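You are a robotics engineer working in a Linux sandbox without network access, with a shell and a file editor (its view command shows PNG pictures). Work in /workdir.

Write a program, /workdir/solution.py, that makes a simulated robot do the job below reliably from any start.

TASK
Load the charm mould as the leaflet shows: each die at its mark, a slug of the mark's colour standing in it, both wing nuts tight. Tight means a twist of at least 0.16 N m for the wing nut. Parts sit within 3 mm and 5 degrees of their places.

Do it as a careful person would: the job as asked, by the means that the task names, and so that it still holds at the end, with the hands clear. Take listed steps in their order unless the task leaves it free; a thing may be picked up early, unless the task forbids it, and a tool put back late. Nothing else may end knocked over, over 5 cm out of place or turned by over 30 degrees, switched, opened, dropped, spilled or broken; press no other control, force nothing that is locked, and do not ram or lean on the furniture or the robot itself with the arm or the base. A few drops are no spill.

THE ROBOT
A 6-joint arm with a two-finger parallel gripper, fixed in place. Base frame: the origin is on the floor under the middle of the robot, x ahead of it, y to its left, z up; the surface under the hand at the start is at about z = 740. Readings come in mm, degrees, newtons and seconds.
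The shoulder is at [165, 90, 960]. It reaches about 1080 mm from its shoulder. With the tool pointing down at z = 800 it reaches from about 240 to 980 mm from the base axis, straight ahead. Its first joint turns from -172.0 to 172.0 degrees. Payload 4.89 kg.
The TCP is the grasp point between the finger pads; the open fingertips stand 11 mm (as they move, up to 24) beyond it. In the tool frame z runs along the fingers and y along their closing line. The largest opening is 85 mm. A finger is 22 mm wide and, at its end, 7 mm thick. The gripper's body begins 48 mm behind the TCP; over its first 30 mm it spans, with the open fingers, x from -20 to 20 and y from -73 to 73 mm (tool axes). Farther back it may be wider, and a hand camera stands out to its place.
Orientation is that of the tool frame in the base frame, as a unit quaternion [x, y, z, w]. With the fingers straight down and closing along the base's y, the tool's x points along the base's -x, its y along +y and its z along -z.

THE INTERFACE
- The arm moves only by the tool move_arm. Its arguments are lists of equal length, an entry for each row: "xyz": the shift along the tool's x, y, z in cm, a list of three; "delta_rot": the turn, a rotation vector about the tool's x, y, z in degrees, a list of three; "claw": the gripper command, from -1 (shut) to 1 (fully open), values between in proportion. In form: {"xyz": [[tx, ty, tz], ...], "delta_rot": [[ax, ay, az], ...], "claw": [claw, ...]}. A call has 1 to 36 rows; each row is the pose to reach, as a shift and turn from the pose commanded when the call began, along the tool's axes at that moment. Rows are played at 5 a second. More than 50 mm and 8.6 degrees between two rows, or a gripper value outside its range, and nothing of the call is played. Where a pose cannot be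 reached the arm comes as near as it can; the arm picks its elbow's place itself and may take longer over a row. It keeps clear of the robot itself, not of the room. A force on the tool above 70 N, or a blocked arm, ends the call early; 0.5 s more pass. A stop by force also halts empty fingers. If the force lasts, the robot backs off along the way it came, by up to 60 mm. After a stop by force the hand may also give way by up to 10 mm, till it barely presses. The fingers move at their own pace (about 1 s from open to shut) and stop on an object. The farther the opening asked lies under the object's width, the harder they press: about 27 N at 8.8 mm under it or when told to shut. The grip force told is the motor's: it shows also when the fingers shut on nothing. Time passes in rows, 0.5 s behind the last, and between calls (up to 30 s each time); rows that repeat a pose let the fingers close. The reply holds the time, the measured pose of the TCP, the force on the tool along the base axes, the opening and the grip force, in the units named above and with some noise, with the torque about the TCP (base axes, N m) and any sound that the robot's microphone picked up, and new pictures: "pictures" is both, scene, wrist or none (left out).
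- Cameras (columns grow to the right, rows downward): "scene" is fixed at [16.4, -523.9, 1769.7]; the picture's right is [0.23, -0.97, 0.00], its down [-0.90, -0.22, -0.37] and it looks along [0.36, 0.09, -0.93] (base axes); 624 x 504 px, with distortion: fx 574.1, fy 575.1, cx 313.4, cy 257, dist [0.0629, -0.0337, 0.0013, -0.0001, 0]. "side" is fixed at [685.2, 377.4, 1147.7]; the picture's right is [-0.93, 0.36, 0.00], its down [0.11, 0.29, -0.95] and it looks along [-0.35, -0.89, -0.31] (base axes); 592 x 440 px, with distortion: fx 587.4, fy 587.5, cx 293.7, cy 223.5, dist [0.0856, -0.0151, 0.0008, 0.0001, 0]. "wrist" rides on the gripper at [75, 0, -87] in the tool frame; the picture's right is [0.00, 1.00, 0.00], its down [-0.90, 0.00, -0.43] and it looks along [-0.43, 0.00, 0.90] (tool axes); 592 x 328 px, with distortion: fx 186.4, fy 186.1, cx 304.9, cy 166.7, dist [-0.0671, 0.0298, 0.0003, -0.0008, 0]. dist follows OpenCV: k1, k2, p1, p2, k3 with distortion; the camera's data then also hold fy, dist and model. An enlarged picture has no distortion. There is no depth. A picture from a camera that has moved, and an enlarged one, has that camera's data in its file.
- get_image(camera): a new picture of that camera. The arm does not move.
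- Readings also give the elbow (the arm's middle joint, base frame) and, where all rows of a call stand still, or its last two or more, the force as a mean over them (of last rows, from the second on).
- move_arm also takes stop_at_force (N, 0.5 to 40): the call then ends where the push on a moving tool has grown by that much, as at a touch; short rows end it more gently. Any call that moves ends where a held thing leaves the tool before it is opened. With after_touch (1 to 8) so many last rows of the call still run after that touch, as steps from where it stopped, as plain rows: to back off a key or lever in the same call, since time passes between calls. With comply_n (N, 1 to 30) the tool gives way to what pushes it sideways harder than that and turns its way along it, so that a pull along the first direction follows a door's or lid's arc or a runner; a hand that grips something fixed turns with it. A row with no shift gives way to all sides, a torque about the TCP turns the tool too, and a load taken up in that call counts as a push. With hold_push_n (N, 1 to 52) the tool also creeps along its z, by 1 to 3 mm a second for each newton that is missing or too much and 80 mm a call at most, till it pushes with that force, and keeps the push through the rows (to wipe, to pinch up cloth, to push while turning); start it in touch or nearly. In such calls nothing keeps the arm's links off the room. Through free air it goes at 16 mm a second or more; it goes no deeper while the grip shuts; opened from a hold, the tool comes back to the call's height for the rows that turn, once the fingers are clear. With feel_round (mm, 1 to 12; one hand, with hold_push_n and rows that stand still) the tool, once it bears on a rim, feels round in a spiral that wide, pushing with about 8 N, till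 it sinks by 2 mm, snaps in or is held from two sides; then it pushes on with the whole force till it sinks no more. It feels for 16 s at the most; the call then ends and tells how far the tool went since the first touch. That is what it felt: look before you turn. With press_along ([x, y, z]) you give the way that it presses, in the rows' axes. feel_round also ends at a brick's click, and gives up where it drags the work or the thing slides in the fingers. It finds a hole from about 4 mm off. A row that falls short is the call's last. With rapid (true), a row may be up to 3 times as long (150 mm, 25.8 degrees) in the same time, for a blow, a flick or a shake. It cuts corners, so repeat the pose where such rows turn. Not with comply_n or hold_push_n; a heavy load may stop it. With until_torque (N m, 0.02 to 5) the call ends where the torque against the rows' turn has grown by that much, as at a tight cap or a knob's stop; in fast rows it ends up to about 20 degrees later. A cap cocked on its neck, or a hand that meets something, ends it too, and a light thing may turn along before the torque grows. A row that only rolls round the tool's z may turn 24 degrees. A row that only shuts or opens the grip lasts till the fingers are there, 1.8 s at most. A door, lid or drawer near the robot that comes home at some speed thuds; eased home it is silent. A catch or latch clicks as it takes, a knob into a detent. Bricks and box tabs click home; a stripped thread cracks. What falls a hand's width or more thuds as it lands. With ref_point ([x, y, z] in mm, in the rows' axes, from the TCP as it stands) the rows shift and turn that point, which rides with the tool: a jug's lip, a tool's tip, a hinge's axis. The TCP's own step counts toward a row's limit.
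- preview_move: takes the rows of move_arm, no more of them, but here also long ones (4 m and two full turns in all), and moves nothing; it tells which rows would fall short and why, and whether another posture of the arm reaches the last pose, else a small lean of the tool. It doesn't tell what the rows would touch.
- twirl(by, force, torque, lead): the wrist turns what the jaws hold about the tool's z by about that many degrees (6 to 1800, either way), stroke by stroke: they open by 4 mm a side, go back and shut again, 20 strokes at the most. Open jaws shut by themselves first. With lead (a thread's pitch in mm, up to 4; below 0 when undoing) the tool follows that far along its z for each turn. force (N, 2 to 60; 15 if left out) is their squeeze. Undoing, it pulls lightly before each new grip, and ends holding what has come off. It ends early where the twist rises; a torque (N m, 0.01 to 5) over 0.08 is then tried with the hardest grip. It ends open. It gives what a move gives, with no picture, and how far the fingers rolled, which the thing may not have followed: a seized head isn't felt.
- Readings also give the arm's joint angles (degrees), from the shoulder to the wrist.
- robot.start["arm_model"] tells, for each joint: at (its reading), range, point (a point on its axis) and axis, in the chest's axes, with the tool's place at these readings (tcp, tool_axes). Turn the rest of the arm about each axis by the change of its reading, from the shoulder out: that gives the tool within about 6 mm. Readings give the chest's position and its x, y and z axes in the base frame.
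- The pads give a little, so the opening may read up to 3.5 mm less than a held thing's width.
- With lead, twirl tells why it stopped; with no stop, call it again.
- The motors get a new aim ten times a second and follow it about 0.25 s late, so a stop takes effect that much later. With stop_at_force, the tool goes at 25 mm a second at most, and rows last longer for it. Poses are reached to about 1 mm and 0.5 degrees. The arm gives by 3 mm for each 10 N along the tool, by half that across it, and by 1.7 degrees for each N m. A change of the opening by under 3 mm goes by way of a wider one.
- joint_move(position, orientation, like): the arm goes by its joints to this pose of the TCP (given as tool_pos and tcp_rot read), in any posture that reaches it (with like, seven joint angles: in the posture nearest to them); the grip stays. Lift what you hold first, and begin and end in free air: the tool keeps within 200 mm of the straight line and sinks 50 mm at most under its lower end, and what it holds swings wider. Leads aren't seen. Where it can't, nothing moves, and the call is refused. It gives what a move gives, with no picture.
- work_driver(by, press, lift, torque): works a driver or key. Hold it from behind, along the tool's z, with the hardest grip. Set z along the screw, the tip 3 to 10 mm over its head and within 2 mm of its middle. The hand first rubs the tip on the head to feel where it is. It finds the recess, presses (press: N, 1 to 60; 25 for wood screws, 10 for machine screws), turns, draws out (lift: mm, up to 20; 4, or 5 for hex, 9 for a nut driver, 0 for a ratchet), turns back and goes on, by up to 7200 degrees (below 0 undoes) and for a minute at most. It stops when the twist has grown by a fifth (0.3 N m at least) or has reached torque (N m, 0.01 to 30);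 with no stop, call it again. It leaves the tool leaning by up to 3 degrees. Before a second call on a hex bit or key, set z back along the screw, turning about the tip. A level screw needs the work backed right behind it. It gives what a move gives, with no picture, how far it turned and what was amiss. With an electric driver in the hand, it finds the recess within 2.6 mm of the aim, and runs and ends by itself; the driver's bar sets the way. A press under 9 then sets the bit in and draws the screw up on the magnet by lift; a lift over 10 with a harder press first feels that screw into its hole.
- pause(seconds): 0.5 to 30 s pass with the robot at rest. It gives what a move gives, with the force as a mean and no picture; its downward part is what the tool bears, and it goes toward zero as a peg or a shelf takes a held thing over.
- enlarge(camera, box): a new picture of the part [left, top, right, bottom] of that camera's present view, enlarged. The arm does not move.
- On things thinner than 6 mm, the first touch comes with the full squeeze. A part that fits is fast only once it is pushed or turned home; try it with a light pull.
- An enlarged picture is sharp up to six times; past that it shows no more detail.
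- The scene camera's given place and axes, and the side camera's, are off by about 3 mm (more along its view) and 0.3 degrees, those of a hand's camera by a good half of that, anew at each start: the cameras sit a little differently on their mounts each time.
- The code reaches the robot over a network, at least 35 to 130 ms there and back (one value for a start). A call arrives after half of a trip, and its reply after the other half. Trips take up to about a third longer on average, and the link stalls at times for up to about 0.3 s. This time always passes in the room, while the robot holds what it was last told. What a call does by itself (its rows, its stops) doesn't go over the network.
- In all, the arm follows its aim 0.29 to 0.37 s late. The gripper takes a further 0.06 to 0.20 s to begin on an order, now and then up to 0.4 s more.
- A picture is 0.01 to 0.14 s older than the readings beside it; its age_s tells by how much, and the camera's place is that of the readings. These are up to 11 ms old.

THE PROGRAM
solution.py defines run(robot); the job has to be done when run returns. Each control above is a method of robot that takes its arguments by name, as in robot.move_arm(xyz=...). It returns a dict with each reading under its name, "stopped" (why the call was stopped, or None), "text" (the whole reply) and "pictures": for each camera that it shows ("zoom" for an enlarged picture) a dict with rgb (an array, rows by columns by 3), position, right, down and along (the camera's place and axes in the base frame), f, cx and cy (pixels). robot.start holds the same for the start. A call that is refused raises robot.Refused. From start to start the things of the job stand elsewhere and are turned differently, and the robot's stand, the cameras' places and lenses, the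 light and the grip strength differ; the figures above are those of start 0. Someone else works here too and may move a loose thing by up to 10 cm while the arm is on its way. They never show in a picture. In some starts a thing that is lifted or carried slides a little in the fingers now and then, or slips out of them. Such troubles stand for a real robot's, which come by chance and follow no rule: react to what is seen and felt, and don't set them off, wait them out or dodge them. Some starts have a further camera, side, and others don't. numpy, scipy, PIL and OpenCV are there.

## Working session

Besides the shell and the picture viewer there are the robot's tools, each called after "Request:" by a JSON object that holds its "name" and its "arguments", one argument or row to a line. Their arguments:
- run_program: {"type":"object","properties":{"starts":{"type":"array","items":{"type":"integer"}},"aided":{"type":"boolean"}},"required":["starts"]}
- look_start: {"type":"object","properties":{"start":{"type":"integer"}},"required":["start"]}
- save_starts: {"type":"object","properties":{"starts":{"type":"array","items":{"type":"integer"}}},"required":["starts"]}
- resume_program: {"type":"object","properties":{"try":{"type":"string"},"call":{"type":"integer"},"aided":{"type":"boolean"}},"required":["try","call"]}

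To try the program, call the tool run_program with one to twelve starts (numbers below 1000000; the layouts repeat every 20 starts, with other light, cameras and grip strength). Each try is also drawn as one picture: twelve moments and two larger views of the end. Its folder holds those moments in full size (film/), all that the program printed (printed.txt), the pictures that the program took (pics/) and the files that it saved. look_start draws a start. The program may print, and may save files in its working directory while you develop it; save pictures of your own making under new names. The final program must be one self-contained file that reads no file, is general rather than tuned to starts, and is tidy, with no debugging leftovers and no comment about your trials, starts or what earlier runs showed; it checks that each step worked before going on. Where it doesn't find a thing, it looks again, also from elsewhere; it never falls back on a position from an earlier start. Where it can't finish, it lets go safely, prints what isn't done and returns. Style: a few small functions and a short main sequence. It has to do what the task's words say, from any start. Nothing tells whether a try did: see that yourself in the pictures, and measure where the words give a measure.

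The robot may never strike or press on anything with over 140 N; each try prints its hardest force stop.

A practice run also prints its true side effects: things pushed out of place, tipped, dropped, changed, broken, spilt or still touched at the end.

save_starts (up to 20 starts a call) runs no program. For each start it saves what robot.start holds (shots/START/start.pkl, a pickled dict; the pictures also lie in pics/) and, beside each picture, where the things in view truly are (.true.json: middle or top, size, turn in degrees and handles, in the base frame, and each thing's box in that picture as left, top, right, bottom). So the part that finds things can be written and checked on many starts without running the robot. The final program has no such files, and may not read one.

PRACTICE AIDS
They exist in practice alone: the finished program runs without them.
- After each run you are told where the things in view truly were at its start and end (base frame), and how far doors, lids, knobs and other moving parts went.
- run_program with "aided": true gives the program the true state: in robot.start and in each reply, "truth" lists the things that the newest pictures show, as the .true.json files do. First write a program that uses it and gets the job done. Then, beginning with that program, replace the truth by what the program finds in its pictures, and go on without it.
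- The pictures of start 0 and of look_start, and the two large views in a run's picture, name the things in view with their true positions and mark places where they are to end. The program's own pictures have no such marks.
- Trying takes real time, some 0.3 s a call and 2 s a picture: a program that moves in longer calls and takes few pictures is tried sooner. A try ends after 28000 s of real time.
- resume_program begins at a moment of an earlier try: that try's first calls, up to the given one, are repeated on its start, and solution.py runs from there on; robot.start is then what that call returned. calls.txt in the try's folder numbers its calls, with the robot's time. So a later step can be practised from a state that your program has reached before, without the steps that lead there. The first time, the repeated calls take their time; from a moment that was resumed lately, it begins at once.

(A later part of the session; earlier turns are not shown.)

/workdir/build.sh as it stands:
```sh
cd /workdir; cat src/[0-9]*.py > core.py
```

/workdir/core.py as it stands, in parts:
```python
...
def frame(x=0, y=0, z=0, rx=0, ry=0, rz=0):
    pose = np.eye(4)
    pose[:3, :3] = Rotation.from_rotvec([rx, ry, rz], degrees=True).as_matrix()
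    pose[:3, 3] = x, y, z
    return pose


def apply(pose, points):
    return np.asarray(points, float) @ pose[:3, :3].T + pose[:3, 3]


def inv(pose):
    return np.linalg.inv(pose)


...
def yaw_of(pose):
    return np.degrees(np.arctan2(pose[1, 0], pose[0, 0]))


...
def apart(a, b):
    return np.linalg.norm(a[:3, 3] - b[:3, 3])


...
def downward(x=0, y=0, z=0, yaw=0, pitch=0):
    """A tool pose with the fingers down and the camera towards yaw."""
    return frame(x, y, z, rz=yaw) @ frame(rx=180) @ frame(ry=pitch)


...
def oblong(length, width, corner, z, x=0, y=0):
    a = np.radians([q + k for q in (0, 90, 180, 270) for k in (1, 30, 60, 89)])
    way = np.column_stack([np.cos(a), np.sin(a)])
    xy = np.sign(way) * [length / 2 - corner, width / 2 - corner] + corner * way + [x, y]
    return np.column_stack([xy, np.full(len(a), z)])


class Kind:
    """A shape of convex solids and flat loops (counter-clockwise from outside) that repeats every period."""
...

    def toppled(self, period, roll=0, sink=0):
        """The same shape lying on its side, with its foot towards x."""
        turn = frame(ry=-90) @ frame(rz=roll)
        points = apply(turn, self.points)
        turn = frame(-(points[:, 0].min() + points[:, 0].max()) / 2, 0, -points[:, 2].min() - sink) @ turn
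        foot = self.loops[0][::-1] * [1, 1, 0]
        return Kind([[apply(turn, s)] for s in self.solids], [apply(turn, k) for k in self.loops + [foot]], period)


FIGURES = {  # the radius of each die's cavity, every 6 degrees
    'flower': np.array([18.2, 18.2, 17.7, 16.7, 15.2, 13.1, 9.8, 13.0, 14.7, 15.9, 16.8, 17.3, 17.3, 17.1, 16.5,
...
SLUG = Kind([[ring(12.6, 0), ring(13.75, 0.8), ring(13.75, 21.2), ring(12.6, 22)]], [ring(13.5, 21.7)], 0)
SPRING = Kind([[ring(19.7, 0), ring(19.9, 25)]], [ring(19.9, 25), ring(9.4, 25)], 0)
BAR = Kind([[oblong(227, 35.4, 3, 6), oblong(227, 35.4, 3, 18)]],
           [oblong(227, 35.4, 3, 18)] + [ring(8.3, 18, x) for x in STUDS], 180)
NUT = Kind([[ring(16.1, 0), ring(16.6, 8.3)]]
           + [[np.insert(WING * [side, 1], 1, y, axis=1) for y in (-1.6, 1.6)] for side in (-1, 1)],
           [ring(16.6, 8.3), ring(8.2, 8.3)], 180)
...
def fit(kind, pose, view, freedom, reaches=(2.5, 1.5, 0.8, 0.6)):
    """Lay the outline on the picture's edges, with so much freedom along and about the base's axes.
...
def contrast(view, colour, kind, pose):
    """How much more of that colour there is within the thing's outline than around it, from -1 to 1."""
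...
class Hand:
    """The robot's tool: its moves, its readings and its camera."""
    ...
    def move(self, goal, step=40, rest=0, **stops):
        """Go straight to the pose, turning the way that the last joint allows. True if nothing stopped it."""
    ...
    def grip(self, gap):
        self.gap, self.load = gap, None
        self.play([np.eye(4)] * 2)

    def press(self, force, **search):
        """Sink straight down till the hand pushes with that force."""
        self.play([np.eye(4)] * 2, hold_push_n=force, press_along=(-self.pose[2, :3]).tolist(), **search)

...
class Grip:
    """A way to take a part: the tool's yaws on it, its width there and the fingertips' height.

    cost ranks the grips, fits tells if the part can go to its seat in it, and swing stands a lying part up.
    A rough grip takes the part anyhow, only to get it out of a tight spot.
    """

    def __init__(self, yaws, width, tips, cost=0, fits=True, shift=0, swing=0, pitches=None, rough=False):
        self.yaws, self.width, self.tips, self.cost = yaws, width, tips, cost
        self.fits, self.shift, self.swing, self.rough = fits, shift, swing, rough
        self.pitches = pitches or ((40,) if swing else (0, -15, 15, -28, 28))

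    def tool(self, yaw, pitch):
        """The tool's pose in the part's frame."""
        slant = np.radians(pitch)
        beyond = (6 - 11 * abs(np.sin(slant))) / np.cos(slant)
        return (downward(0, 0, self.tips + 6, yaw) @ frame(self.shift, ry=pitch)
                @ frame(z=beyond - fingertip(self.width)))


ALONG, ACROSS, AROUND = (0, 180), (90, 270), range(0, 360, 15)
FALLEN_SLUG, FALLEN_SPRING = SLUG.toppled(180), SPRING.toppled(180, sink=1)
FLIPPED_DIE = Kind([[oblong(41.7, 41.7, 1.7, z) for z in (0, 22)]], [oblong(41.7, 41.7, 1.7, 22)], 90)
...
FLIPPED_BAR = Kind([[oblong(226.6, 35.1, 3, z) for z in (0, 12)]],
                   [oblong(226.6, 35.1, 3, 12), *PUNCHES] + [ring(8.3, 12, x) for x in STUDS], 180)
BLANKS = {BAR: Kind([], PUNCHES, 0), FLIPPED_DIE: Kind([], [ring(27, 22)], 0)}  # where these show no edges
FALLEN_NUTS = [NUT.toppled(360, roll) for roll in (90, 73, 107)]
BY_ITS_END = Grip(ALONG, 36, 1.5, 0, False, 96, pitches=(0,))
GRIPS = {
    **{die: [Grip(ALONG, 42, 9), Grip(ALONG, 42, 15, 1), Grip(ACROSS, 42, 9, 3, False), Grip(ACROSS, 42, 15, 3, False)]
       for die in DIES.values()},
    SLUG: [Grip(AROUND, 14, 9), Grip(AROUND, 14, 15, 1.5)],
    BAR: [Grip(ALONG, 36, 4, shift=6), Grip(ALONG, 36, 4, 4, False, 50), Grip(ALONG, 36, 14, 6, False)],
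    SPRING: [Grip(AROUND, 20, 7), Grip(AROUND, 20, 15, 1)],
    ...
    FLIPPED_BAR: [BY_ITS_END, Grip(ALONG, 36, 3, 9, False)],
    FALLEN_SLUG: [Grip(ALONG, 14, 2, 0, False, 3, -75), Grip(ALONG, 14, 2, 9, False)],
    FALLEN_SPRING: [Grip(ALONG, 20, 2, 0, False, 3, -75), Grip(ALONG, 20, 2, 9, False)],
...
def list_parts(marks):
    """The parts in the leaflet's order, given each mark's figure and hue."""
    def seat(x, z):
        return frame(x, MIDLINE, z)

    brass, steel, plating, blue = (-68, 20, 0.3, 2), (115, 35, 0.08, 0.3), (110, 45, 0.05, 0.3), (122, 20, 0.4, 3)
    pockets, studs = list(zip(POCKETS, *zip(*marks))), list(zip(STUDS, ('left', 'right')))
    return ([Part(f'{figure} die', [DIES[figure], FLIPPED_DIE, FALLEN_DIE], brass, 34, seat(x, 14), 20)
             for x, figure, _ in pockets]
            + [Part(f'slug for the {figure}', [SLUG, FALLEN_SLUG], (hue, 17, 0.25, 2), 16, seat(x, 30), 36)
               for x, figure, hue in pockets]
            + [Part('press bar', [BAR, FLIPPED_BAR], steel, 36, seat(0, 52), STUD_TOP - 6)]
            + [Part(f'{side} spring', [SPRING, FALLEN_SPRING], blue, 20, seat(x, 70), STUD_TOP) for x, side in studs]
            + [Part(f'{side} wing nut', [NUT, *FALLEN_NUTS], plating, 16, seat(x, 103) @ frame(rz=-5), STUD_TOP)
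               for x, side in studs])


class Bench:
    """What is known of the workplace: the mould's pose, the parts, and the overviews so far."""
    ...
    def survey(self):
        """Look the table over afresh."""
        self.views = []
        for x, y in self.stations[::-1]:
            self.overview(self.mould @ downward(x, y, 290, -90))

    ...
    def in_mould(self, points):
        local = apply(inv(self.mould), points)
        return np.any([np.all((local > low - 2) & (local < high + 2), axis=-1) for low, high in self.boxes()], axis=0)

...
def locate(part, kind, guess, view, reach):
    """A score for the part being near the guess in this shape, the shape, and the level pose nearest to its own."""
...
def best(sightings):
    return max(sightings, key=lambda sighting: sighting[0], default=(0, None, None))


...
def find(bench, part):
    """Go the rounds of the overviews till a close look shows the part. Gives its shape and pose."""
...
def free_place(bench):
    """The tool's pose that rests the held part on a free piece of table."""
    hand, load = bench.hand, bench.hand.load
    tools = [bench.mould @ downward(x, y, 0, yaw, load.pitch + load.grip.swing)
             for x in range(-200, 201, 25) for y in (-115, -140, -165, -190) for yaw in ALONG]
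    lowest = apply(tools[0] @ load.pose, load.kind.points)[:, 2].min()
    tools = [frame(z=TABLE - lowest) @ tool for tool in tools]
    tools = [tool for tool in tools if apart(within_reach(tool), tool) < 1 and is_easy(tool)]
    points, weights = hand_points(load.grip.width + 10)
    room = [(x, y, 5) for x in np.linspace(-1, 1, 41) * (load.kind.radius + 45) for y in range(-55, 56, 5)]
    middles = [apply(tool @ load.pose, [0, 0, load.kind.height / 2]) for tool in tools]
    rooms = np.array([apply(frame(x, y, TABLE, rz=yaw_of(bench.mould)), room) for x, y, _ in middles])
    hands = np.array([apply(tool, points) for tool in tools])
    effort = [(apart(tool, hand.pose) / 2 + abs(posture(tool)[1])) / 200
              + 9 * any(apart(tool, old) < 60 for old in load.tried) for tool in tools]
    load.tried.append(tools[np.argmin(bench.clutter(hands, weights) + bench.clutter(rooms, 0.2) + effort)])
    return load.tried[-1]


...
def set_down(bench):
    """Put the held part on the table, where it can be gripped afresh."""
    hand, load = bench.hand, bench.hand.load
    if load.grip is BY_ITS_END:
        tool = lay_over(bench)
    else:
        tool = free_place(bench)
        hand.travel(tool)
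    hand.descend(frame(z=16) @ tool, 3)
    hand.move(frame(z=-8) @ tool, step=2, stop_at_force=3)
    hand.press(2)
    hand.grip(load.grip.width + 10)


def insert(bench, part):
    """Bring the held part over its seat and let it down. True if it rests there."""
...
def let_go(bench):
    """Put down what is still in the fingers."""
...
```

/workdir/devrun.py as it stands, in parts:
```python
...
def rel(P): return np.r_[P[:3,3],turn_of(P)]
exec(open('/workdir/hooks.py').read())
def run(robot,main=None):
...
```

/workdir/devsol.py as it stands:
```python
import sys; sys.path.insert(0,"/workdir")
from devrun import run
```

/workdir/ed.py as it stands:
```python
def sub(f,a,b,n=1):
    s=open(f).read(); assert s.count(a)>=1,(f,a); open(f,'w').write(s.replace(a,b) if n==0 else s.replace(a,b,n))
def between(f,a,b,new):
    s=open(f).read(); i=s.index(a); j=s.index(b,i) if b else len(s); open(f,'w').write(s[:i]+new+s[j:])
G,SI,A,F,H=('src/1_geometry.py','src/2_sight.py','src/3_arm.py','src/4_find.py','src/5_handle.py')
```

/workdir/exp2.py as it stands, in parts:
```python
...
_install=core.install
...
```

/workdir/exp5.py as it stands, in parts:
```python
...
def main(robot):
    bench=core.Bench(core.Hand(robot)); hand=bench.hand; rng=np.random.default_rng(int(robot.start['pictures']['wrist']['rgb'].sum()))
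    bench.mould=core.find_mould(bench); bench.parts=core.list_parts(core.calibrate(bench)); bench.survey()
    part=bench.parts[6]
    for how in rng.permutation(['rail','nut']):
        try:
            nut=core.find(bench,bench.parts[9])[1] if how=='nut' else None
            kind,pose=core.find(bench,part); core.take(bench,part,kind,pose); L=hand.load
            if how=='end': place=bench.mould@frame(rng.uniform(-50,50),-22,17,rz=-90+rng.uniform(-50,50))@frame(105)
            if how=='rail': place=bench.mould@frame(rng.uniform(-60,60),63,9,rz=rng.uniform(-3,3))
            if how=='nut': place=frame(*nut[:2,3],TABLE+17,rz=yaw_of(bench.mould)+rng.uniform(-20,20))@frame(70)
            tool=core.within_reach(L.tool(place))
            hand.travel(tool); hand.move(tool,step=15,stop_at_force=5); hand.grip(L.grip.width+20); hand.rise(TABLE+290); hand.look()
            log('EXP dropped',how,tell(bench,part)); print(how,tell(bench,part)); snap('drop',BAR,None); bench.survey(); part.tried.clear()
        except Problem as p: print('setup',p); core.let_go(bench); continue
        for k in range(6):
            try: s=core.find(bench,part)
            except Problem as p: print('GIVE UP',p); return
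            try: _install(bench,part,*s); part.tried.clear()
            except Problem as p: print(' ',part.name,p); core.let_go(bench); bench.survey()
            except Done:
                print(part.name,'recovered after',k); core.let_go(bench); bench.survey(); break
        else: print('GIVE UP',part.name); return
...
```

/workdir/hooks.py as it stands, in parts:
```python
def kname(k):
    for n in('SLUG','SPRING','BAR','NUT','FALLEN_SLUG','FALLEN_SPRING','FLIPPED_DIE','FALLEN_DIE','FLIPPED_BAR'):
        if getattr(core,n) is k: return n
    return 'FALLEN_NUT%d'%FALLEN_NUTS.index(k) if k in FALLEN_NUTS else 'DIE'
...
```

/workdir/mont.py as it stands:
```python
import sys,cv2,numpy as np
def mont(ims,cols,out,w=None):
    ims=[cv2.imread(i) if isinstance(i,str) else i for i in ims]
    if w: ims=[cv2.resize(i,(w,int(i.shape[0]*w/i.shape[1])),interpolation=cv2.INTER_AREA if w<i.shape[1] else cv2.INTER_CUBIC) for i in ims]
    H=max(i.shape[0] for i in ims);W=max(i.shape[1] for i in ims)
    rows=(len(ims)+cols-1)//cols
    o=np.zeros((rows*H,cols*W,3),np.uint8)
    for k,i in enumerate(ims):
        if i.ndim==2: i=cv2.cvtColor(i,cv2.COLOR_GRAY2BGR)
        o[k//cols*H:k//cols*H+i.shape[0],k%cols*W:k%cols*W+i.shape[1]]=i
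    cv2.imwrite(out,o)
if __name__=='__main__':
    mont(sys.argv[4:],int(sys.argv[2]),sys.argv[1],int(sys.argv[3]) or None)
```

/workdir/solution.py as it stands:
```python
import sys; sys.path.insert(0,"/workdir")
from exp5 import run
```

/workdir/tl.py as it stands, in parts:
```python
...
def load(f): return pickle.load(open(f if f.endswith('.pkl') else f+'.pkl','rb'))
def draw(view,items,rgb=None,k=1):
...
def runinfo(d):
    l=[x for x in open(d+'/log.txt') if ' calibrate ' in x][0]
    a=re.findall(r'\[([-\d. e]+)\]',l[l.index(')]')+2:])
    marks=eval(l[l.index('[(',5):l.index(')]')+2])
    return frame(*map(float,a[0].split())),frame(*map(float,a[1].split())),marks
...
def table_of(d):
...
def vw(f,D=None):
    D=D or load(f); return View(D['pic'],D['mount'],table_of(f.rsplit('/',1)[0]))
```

View /workdir/v/a.png

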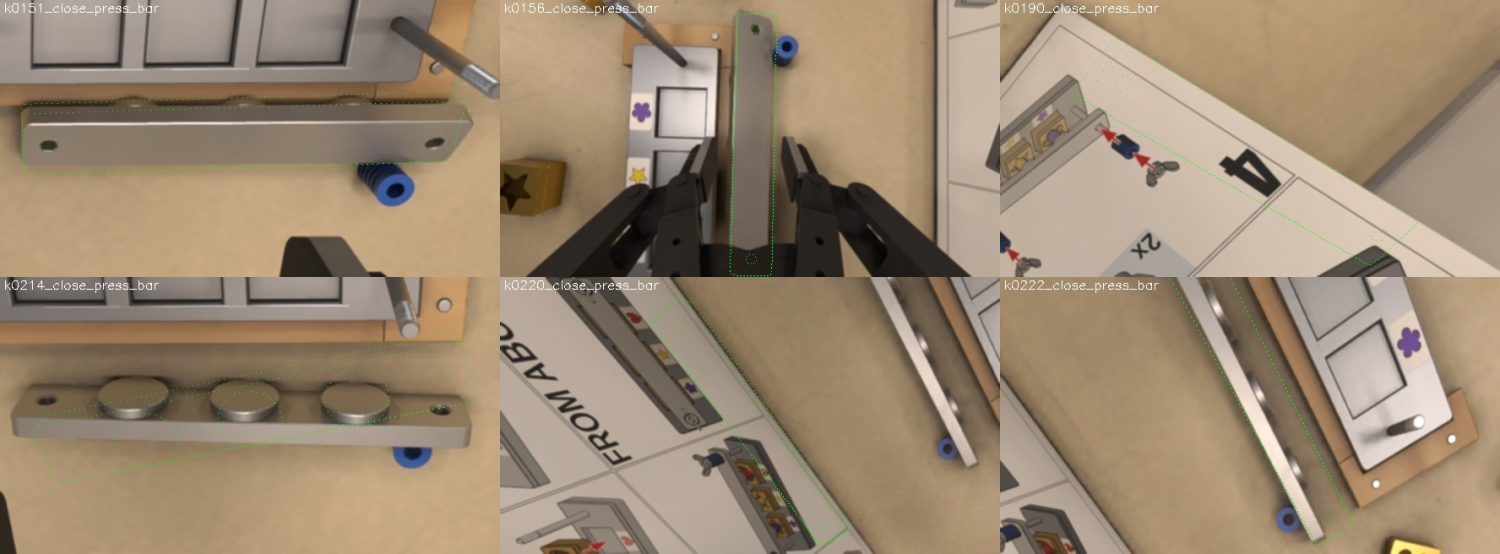

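```bash
cd /workdir && python3 - <<'EOF'
from ed import *
between(G,"    def toppled(","FIGURES = {",'''    def toppled(self, period, turn, face=None, sink=0):
        """The same shape lying on the table after that turn. face is a loop that the turn brings into view."""
        points = apply(turn, self.points)
        turn = frame(*-(points.min(axis=0) + points.max(axis=0))[:2] / 2, -points[:, 2].min() - sink) @ turn
        loops = self.loops + [self.loops[0][::-1] * [1, 1, 0] if face is None else face]
        return Kind([[apply(turn, s)] for s in self.solids], [apply(turn, k) for k in loops], period)


''')
sub(F,"FALLEN_SLUG, FALLEN_SPRING = SLUG.toppled(180), SPRING.toppled(180, sink=1)","FALLEN_SLUG, FALLEN_SPRING = SLUG.toppled(180, frame(ry=-90)), SPRING.toppled(180, frame(ry=-90), sink=1)")
sub(F,"[NUT.toppled(360, roll) for roll in (90, 73, 107)]","[NUT.toppled(360, frame(ry=-90) @ frame(rz=roll)) for roll in (90, 73, 107)]")
sub(F,"BLANKS = {","FALLEN_BAR = FLIPPED_BAR.toppled(360, frame(rx=-90), apply(frame(z=6, rx=90), oblong(222, 12, 0.5, 17.5)))\nBLANKS = {")
sub(F,"    FALLEN_SLUG: [Grip","    FALLEN_BAR: [Grip((yaw,), 18, 20, 0, False, pitches=(0,), bank=bank) for yaw, bank in ((0, -45), (180, 45))],\n    FALLEN_SLUG: [Grip")
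sub(F,'''    cost ranks the grips, fits tells if the part can go to its seat in it, and swing stands a lying part up.
''','''    cost ranks the grips, fits tells if the part can go to its seat in it, and swing or bank rights a lying part.
''')
sub(F,"swing=0, pitches=None, rough=False):","swing=0, bank=0, pitches=None, rough=False):")
sub(F,"self.fits, self.shift, self.swing, self.rough = fits, shift, swing, rough","self.fits, self.shift, self.swing, self.bank, self.rough = fits, shift, swing, bank, rough")
sub(F,"[BAR, FLIPPED_BAR], steel","[BAR, FLIPPED_BAR, FALLEN_BAR], steel")
sub(H,"load.pitch + load.grip.swing)\n","load.pitch + load.grip.swing) @ frame(rx=load.grip.bank)\n")
sub(H,"""    hand.press(2)
    hand.grip(load.grip.width + 10)
""","""    hand.press(2)
    hand.grip(load.grip.width + 10)
    if load.grip.bank:
        hand.move(hand.pose @ frame(z=-25), step=10)
""")
sub('hooks.py',"'FLIPPED_BAR')","'FLIPPED_BAR','FALLEN_BAR')")
EOF
sh build.sh; awk 'length>120' core.py; export OMP_NUM_THREADS=1; cat > t42.py <<'EOF'
from tl import *
print([ (k.points.min(0).round(1),k.points.max(0).round(1)) for k in FALLEN_NUTS+[FALLEN_BAR,FALLEN_SLUG]])
g=GRIPS[FALLEN_BAR]
for q in g:
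    tool=q.tool(q.yaws[0],0); held=inv(tool); P=downward(0,0,0,0,0)@frame(rx=q.bank)@held; print('punch dir',P[:3,1])
p=list_parts([('flower',75),('star',-85),('heart',8)])[6]; ims=[]
for n in ['029_start303/k0214','029_start303/k0222','029_start303/k0151','029_start303/k0190','029_start303/k0220','029_start303/k0062']:
    f=glob.glob('runs/'+n+'*close*.pkl')[0]; D=load(f); v=vw(f,D); t=[t for t in D['truth'] if 'bar' in t['name']]
    g=frame(*D['guess'][:2,3],740)
    R=[locate(p,k,g,v,12) for k in p.kinds]; s,k,P=best(R); print(n,[round(float(r[0]),2) for r in R],P[:3,3],[(x['centre'],x['tilt']) for x in t])
    ims.append(cv2.resize(draw(v,[(k,P,f'{s:.2f}')]),(500,277)))
cv2.imwrite('v/a.png',np.vstack([np.hstack(ims[:3]),np.hstack(ims[3:])]))
EOF
python3 t42.py
```

```text
[(array([ -9.7, -19.4,  -0. ]), array([ 9.7, 19.4, 16.6])), (array([ -9.7, -19. ,  -0. ]), array([ 9.7, 19. , 16.6])), (array([ -9.7, -19. ,  -0. ]), array([ 9.7, 19. , 16.6])), (array([-113.3,   -8.5,    0. ]), array([113.3,   8.5,  35.1])), (array([-11. ,  -6.9,   0. ]), array([11. ,  6.9, 13.8]))]
punch dir [ 0.    0.71 -0.71]
punch dir [ 0.   -0.71 -0.71]
029_start303/k0214 [-0.02, 0.36, 0.7] [645.75  76.5  740.  ] [([641.0, 75.0, 758.0], 90)]
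029_start303/k0222 [0.49, 0.38, 0.51] [641.11  67.09 740.  ] [([641.0, 75.0, 758.0], 90)]
029_start303/k0151 [0.61, 0.33, 0.21] [619.3   74.17 740.  ] [([620.0, 76.0, 755.0], 26)]
029_start303/k0190 [0.53, 0.37, 0.59] [931.93 324.33 740.  ] [([641.0, 75.0, 758.0], 90)]
029_start303/k0220 [0.48, 0.28, 0.09] [820.04  66.94 740.  ] [([641.0, 75.0, 758.0], 90)]
029_start303/k0062 [0.97, 0.66, 0.49] [732.53  99.14 740.  ] [([733.0, 98.0, 749.0], 0)]
```

View /workdir/v/a.png

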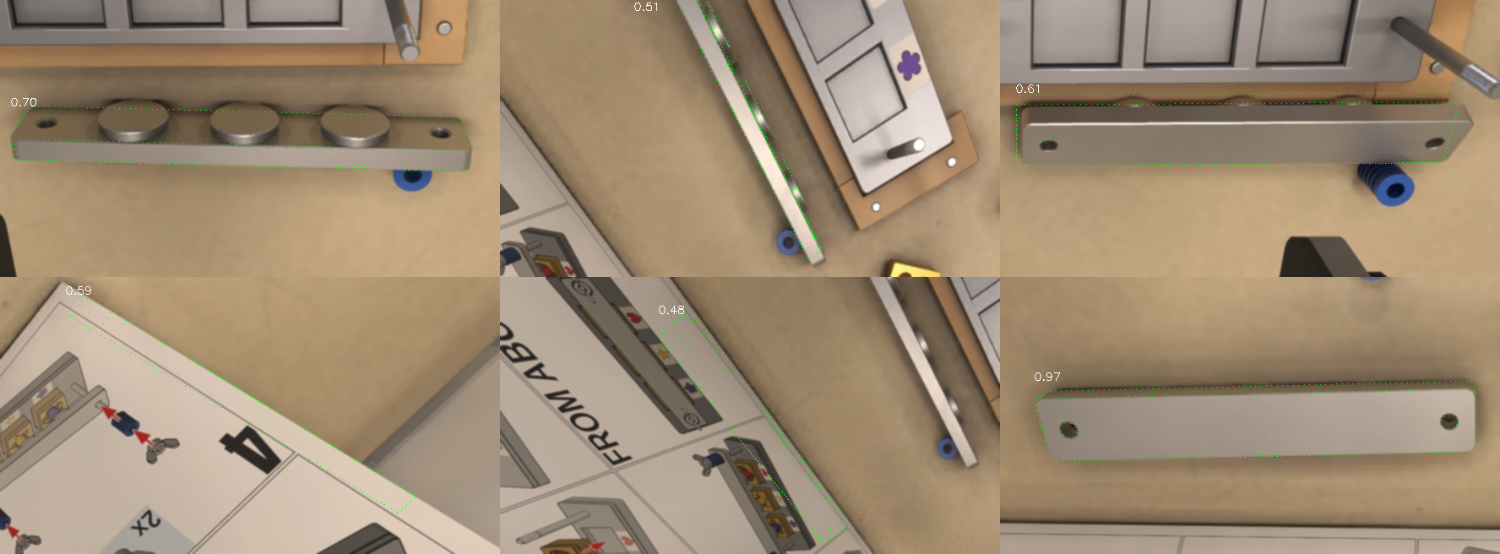

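```bash
cd /workdir && export OMP_NUM_THREADS=1; cat > t43.py <<'EOF'
from tl import *
p=list_parts([('flower',75),('star',-85),('heart',8)])[6]; ims=[]
f=glob.glob('runs/029_start303/k0214*close*.pkl')[0]; D=load(f); v=vw(f,D); t=[t for t in D['truth'] if 'bar' in t['name']][0]
print(D['offset'],t)
s,k,P=locate(p,FALLEN_BAR,frame(*D['guess'][:2,3],740),v,12); print(s,yaw_of(P),contrast(v,p.colour,k,P)); ims.append(draw(v,[(k,P,s)],k=2)[120:520])
for yaw in (90,-90):
    Q,s=fit(FALLEN_BAR,frame(*t['centre'][:2]+D['offset'][:2],740,rz=yaw_of(P)+90-yaw),v,[3,3,0,0,0,5]); print(yaw_of(Q),s,Q[:3,3]); ims.append(draw(v,[(k,Q,s)],k=2)[120:520])
cv2.imwrite('v/a.png',np.vstack(ims))
EOF
python3 t43.py
```

```text
[-0.38  0.48 -0.03] {'name': 'press bar', 'centre': [641.0, 75.0, 758.0], 'size': [228.0, 36.0, 18.0], 'yaw': -92.0, 'tilt': 90, 'foot_top_z': [740.0, 776.0]}
0.7033830614868781 -91.77579259872495 0.5009392882685022
-91.658060475433 0.15531396181088192 [640.15  74.9  740.  ]
88.26830565748396 0.5172003699641761 [640.8   76.68 740.  ]
```

View /workdir/v/a.png

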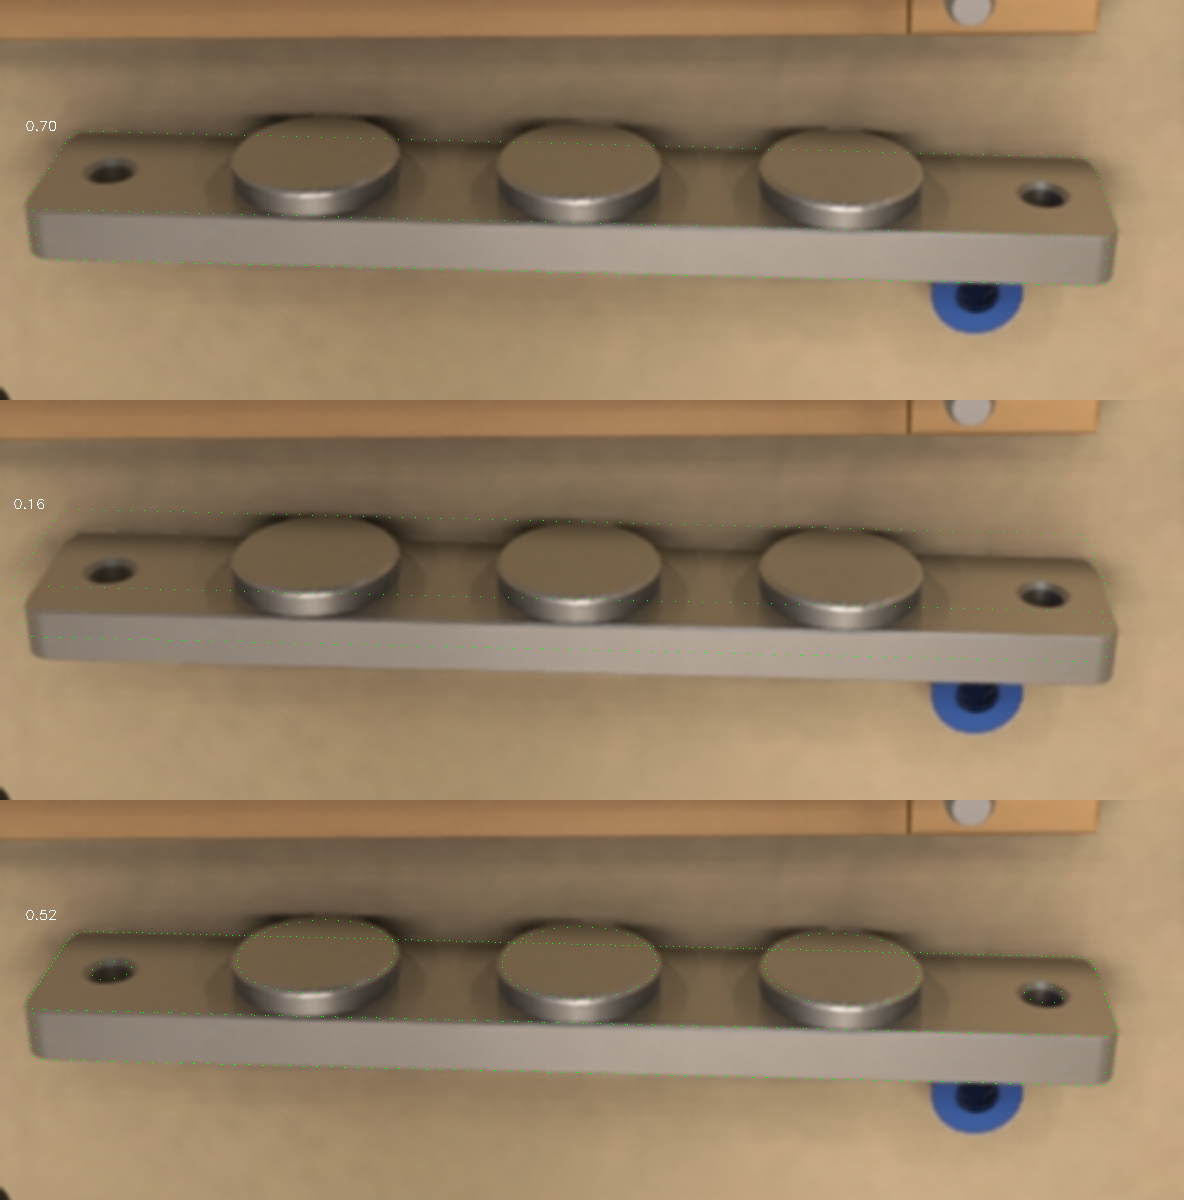

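```bash
cd /workdir && python3 - <<'EOF'
from ed import *
between(G,"    def toppled(","FIGURES = {",'''    def toppled(self, period, roll=0, sink=0):
        """The same shape lying on its side, with its foot towards x."""
        turn = frame(ry=-90) @ frame(rz=roll)
        points = apply(turn, self.points)
        turn = frame(-(points[:, 0].min() + points[:, 0].max()) / 2, 0, -points[:, 2].min() - sink) @ turn
        foot = self.loops[0][::-1] * [1, 1, 0]
        return Kind([[apply(turn, s)] for s in self.solids], [apply(turn, k) for k in self.loops + [foot]], period)


''')
sub(F,"SLUG.toppled(180, frame(ry=-90)), SPRING.toppled(180, frame(ry=-90), sink=1)","SLUG.toppled(180), SPRING.toppled(180, sink=1)")
sub(F,"NUT.toppled(360, frame(ry=-90) @ frame(rz=roll))","NUT.toppled(360, roll)")
between(F,"FALLEN_BAR = ","BLANKS = {","FALLEN_BAR = Kind([[oblong(226, 11.8, 0.5, z) for z in (0.3, 35.5)]], [oblong(224, 11.8, 0.5, 35.5)], 180)\n")
between(F,"    FALLEN_BAR: [","    FALLEN_SLUG: [","    FALLEN_BAR: [Grip(ALONG, 24, 20, 0, False, bank=45, pitches=(0,), rough=True)],\n")
EOF
sh build.sh; awk 'length>120' core.py; export OMP_NUM_THREADS=1; sed -i '/^g=GRIPS/,/punch dir/d' t42.py; python3 t42.py; cat > exp6.py <<'EOF'
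"dev experiment (resumed): recover the bar from wherever it is"
import sys; sys.path.insert(0,"/workdir")
import devrun, core, exp5
from devrun import *
from exp2 import _install
from tl import runinfo, table_of
def main(robot):
    bench=core.Bench(core.Hand(robot)); hand=bench.hand; d='/workdir/runs/029_start303'
    bench.mould,hand.mount,marks=runinfo(d); hand.table=table_of(d); bench.parts=core.list_parts(marks); part=bench.parts[6]; bench.survey()
    for k in range(6):
        s=core.find(bench,part)
        try: _install(bench,part,*s); part.tried.clear()
        except Problem as p: print(' ',part.name,p); core.let_go(bench); bench.survey()
        except exp5.Done: print(part.name,'recovered after',k); core.let_go(bench); break
def run(robot): devrun.run(robot,main)
EOF
printf 'import sys; sys.path.insert(0,"/workdir")\nfrom exp6 import run\n' > solution.py; python3 -c "import exp6"; sed -n '160,168p' runs/029_start303/calls.txt | cut -c1-120;  grep -A6 "^\[160\]" runs/029_start303/log.txt | cut -c1-100
```

```text
[(array([ -9.7, -19.4,  -0. ]), array([ 9.7, 19.4, 16.6])), (array([ -9.7, -19. ,  -0. ]), array([ 9.7, 19. , 16.6])), (array([ -9.7, -19. ,  -0. ]), array([ 9.7, 19. , 16.6])), (array([-113. ,   -5.9,    0.3]), array([113. ,   5.9,  35.5])), (array([-11. ,  -6.9,   0. ]), array([11. ,  6.9, 13.8]))]
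029_start303/k0214 [-0.02, 0.36, 0.69] [643.03  76.16 740.  ] [([641.0, 75.0, 758.0], 90)]
029_start303/k0222 [0.49, 0.38, 0.68] [643.53  72.27 740.  ] [([641.0, 75.0, 758.0], 90)]
029_start303/k0151 [0.61, 0.33, 0.21] [619.3   74.17 740.  ] [([620.0, 76.0, 755.0], 26)]
029_start303/k0190 [0.53, 0.37, 0.34] [954.2  311.42 740.  ] [([641.0, 75.0, 758.0], 90)]
029_start303/k0220 [0.48, 0.28, 0.1] [820.04  66.94 740.  ] [([641.0, 75.0, 758.0], 90)]
029_start303/k0062 [0.97, 0.66, 0.49] [732.53  99.14 740.  ] [([733.0, 98.0, 749.0], 0)]
160 482.7 s move_arm
161 484.0 s move_arm
162 485.5 s move_arm
163 489.4 s move_arm
164 489.4 s enlarge
165 492.4 s move_arm
166 492.4 s enlarge
167 495.6 s move_arm
168 495.6 s enlarge
[160] take PROBLEM the fingers did not shut on it
    [161] move_arm 3 {} t484.0 [626.0, 67.4, 801.4] j6 68.8 F[0.7, 0.7, -0.3] T[-0.04, -0.05, 0.01] 
    [162] move_arm 4 {} t485.5 [625.7, 66.5, 924.7] j6 69.0 F[-0.2, 0.2, 0.3] T[-0.02, -0.02, -0.02]
    [163] move_arm 16 {} t489.4 [463.5, -183.7, 1032.5] j6 -42.1 F[0.4, 0.6, -0.3] T[-0.01, 0.02, 0.
    [165] move_arm 11 {} t492.4 [461.6, 195.9, 1027.6] j6 8.1 F[-0.4, -0.4, -0.5] T[0.02, -0.03, -0.
    [167] move_arm 12 {} t495.6 [662.8, -184.5, 1031.0] j6 -29.2 F[-0.6, -0.4, -0.3] T[0.0, 0.01, 0.
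    [169] move_arm 11 {} t498.7 [660.8, 194.8, 1028.0] j6 5.2 F[1.2, 0.9, 0.6] T[0.03, 0.0, 0.0] g46
```

```bash
cd /workdir && sed -i "s/^def main(robot):/def main(robot):\n    robot.start={**robot.start,**robot.get_image(camera='wrist')}/" exp6.py && python3 -c "import exp6"
```

```text
(no output)
```

Request:
{"name": "resume_program", "arguments": {
  "try": "029_start303",
  "call": 163,
  "aided": true
}}

```text
start 303: the program ran to its end; ended at 1040 s after 145 calls; force stops 0; side effects: none; picture: runs/030_start303/film.png
truly, at the start (base frame, mm): flower die middle [464.0, 229.0, 751.0], turned -41.0 degrees; plastic slug middle [443.0, -171.0, 751.0], turned 32.0 degrees; star die middle [422.0, 32.0, 751.0], turned -94.0 degrees; plastic slug middle [486.0, -21.0, 751.0], turned -169.0 degrees; heart die middle [590.0, 250.0, 751.0], turned 138.0 degrees; plastic slug middle [479.0, -63.0, 751.0], turned -109.0 degrees; press bar middle [706.0, 45.0, 749.0], turned -90.0 degrees; die spring middle [709.0, -121.0, 752.0], turned 130.0 degrees; die spring middle [646.0, 161.0, 752.0], turned 67.0 degrees; wing nut middle [670.0, -177.0, 750.0], turned -43.0 degrees; wing nut middle [693.0, -290.0, 750.0], turned -149.0 degrees; mould base middle [553.0, 45.0, 792.0], turned -90.0 degrees
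truly, at the end (base frame, mm): flower die middle [464.0, 229.0, 751.0], turned -41.0 degrees; plastic slug middle [443.0, -171.0, 751.0], turned 32.0 degrees; star die middle [422.0, 32.0, 751.0], turned -94.0 degrees; plastic slug middle [486.0, -21.0, 751.0], turned -169.0 degrees; heart die middle [590.0, 250.0, 751.0], turned 138.0 degrees; plastic slug middle [479.0, -63.0, 751.0], turned -109.0 degrees; press bar middle [362.0, 252.0, 749.0], turned -90.0 degrees; die spring middle [709.0, -121.0, 752.0], turned 130.0 degrees; die spring middle [665.0, 161.0, 752.0], turned 66.0 degrees; wing nut middle [670.0, -177.0, 750.0], turned -43.0 degrees; wing nut middle [693.0, -290.0, 750.0], turned -149.0 degrees; flower centre middle [530.0, 400.0, 746.0], turned -90.0 degrees; mould base middle [553.0, 45.0, 792.0], turned -90.0 degrees; flower centre middle [530.0, 470.0, 746.0], turned -90.0 degrees; ladybird middle [600.0, 400.0, 746.0], turned -60.0 degrees; flower centre middle [600.0, 470.0, 746.0], turned -90.0 degrees
press bar recovered after 2
```

```bash
cd /workdir; python3 ev.py runs/030_start303 | cut -c1-175; grep "look_closely" runs/030_start303/log.txt | grep FALLEN_BAR | cut -c1-170 | sed 's/  */ /g'; cp devsol.py solution.py
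```

```text
[68] find press bar FALLEN_BAR truth press bar d=[-0.9 -1.55 4.37] yaw 3.1 tilt 90 sc [0.72, 0.62, 0.72]
    w24 tips 20 ROUGH fits False roll 83 stretch 473 lean 0 at [-28. 86. 5.]
   [88] set_down None
[100] find press bar FLIPPED_BAR truth press bar d=[-0.29 -0.21 -0.53] yaw -0.2 tilt 180 sc [-0.12, 0.84, 0.37]
    w36 tips 1.5 fits False roll -149 stretch 246 lean 0 at [173. -202. 0.]
   [125] set_down None
[132] find press bar BAR truth press bar d=[-0.04 -0.46 -0.04] yaw 0.5 tilt 0 sc [0.97, 0.63, 0.35]
    w36 tips 4 fits True roll -74 stretch 260 lean 0 at [-192. -190. 0.]
   [145] set_down None
[22] look_closely press bar None FALLEN_BAR [641.92 75.95 740. 0. 0. 88.62] sc [-0.07, 0.43, 0.75] truth press bar d=[ 2.32 0.52 -0.19] yaw 0.6 tilt 90 est 0
[23] look_closely press bar None FALLEN_BAR [641.92 75.97 740. 0. 0. 88.62] sc [-0.06, 0.42, 0.75] truth press bar d=[ 2.3 0.57 -0.19] yaw 0.6 tilt 90 est 0
[24] look_closely press bar None FALLEN_BAR [641.92 75.96 740. 0. 0. 88.62] sc [-0.07, 0.42, 0.75] truth press bar d=[ 2.28 0.6 -0.18] yaw 0.6 tilt 90 est 0
[31] look_closely press bar None FALLEN_BAR [925.32 322.33 740. 0. 0. 2.45] sc [0.58, 0.42, 0.59] truth tall stem d=[175.62 -31.04 -60.21] yaw -87.6 tilt 0 es
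[32] look_closely press bar None FALLEN_BAR [947.77 323.27 740. 0. 0. 2.44] sc [0.54, 0.37, 0.57] truth tall stem d=[198.04 -30.11 -60.23] yaw -87.6 tilt 0 es
[41] look_closely press bar None FALLEN_BAR [927.82 333.92 740. 0. 0. 8.97] sc [0.57, 0.43, 0.59] truth tall stem d=[178.1 -19.53 -60.24] yaw -81.0 tilt 0 es
[42] look_closely press bar None FALLEN_BAR [956.86 338.53 740. 0. 0. 8.96] sc [0.54, 0.38, 0.59] truth tall stem d=[207.15 -14.92 -60.24] yaw -81.0 tilt 0 es
[51] look_closely press bar ASTRAY weak FALLEN_BAR [638.85 73.92 744.6 0. 0. 91.04] sc [0.38, 0.62, 0.76] truth press bar d=[-0.83 -1.51 4.35] yaw 3.0 tilt 90
[52] look_closely press bar ASTRAY weak FALLEN_BAR [638.86 73.95 744.61 0. 0. 91.06] sc [0.38, 0.61, 0.76] truth press bar d=[-0.81 -1.47 4.35] yaw 3.1 tilt 90
[53] look_closely press bar ASTRAY weak FALLEN_BAR [638.74 73.91 744.65 0. 0. 91.09] sc [0.38, 0.61, 0.76] truth press bar d=[-0.93 -1.5 4.4 ] yaw 3.1 tilt 90
[56] look_closely press bar ASTRAY None FALLEN_BAR [642. 76.98 741.28 0. 0. 88.26] sc [0.34, 0.68, 0.63] truth press bar d=[2.31 1.56 1.02] yaw 0.3 tilt 90 es
[57] look_closely press bar ASTRAY None FALLEN_BAR [642. 76.96 741.3 0. 0. 88.33] sc [0.34, 0.68, 0.63] truth press bar d=[2.31 1.52 1.03] yaw 0.3 tilt 90 es
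[58] look_closely press bar ASTRAY None FALLEN_BAR [641.97 76.94 741.32 0. 0. 88.35] sc [0.34, 0.68, 0.63] truth press bar d=[2.27 1.49 1.05] yaw 0.3 tilt 90 es
[61] look_closely press bar ASTRAY None FALLEN_BAR [642.53 75.49 740. 0. 0. 89.63] sc [0.33, 0.54, 0.63] truth press bar d=[ 2.85 0.04 -0.28] yaw 1.6 tilt 90
[62] look_closely press bar ASTRAY None FALLEN_BAR [642.51 75.5 740. 0. 0. 89.61] sc [0.33, 0.54, 0.63] truth press bar d=[ 2.83 0.03 -0.29] yaw 1.6 tilt 90
[63] look_closely press bar ASTRAY None FALLEN_BAR [642.54 75.5 740. 0. 0. 89.62] sc [0.33, 0.54, 0.63] truth press bar d=[ 2.86 0.03 -0.3 ] yaw 1.6 tilt 90
[66] look_closely press bar ASTRAY weak FALLEN_BAR [642.76 75.13 740. 0. 0. 89.46] sc [0.73, 0.63, 0.73] truth press bar d=[ 3.11 -0.33 -0.29] yaw 1.5 tilt 90
[67] look_closely press bar ASTRAY weak FALLEN_BAR [644.43 79.83 740. 0. 0. 89.05] sc [0.72, 0.62, 0.66] truth press bar d=[ 4.78 4.37 -0.29] yaw 1.0 tilt 90
[68] look_closely press bar ASTRAY weak FALLEN_BAR [644.39 79.88 740. 0. 0. 89.04] sc [0.72, 0.62, 0.72] truth press bar d=[ 4.75 4.41 -0.29] yaw 1.0 tilt 90
[74] look_closely press bar ASTRAY sure FALLEN_BAR [642.77 73.48 740.02 -0. -0. -91.63] sc [0.52] truth press bar d=[ 3.14 -1.99 -0.26] yaw 0.4 tilt 90 est 0.0 cpu
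```

```bash
cd /workdir && python3 - <<'EOF'
from ed import *
between(F,"    return [pose for score, _, pose in sorted(guesses","def find(",'''    poses = [pose for score, _, pose in sorted(guesses, key=lambda guess: -guess[0])
             if score > 0.5 and not bench.in_mould(np.linspace(apply(pose, [0, 0, 5]), view.eye, 100)).any()]
    return [pose for n, pose in enumerate(poses) if all(apart(pose, other) > 4 for other in poses[:n])][:3]


''')
EOF
sh build.sh; awk 'length>120' core.py; python3 -c "import core"; cp devsol.py solution.py; cp -r src src_v3
```

```text
(no output)
```

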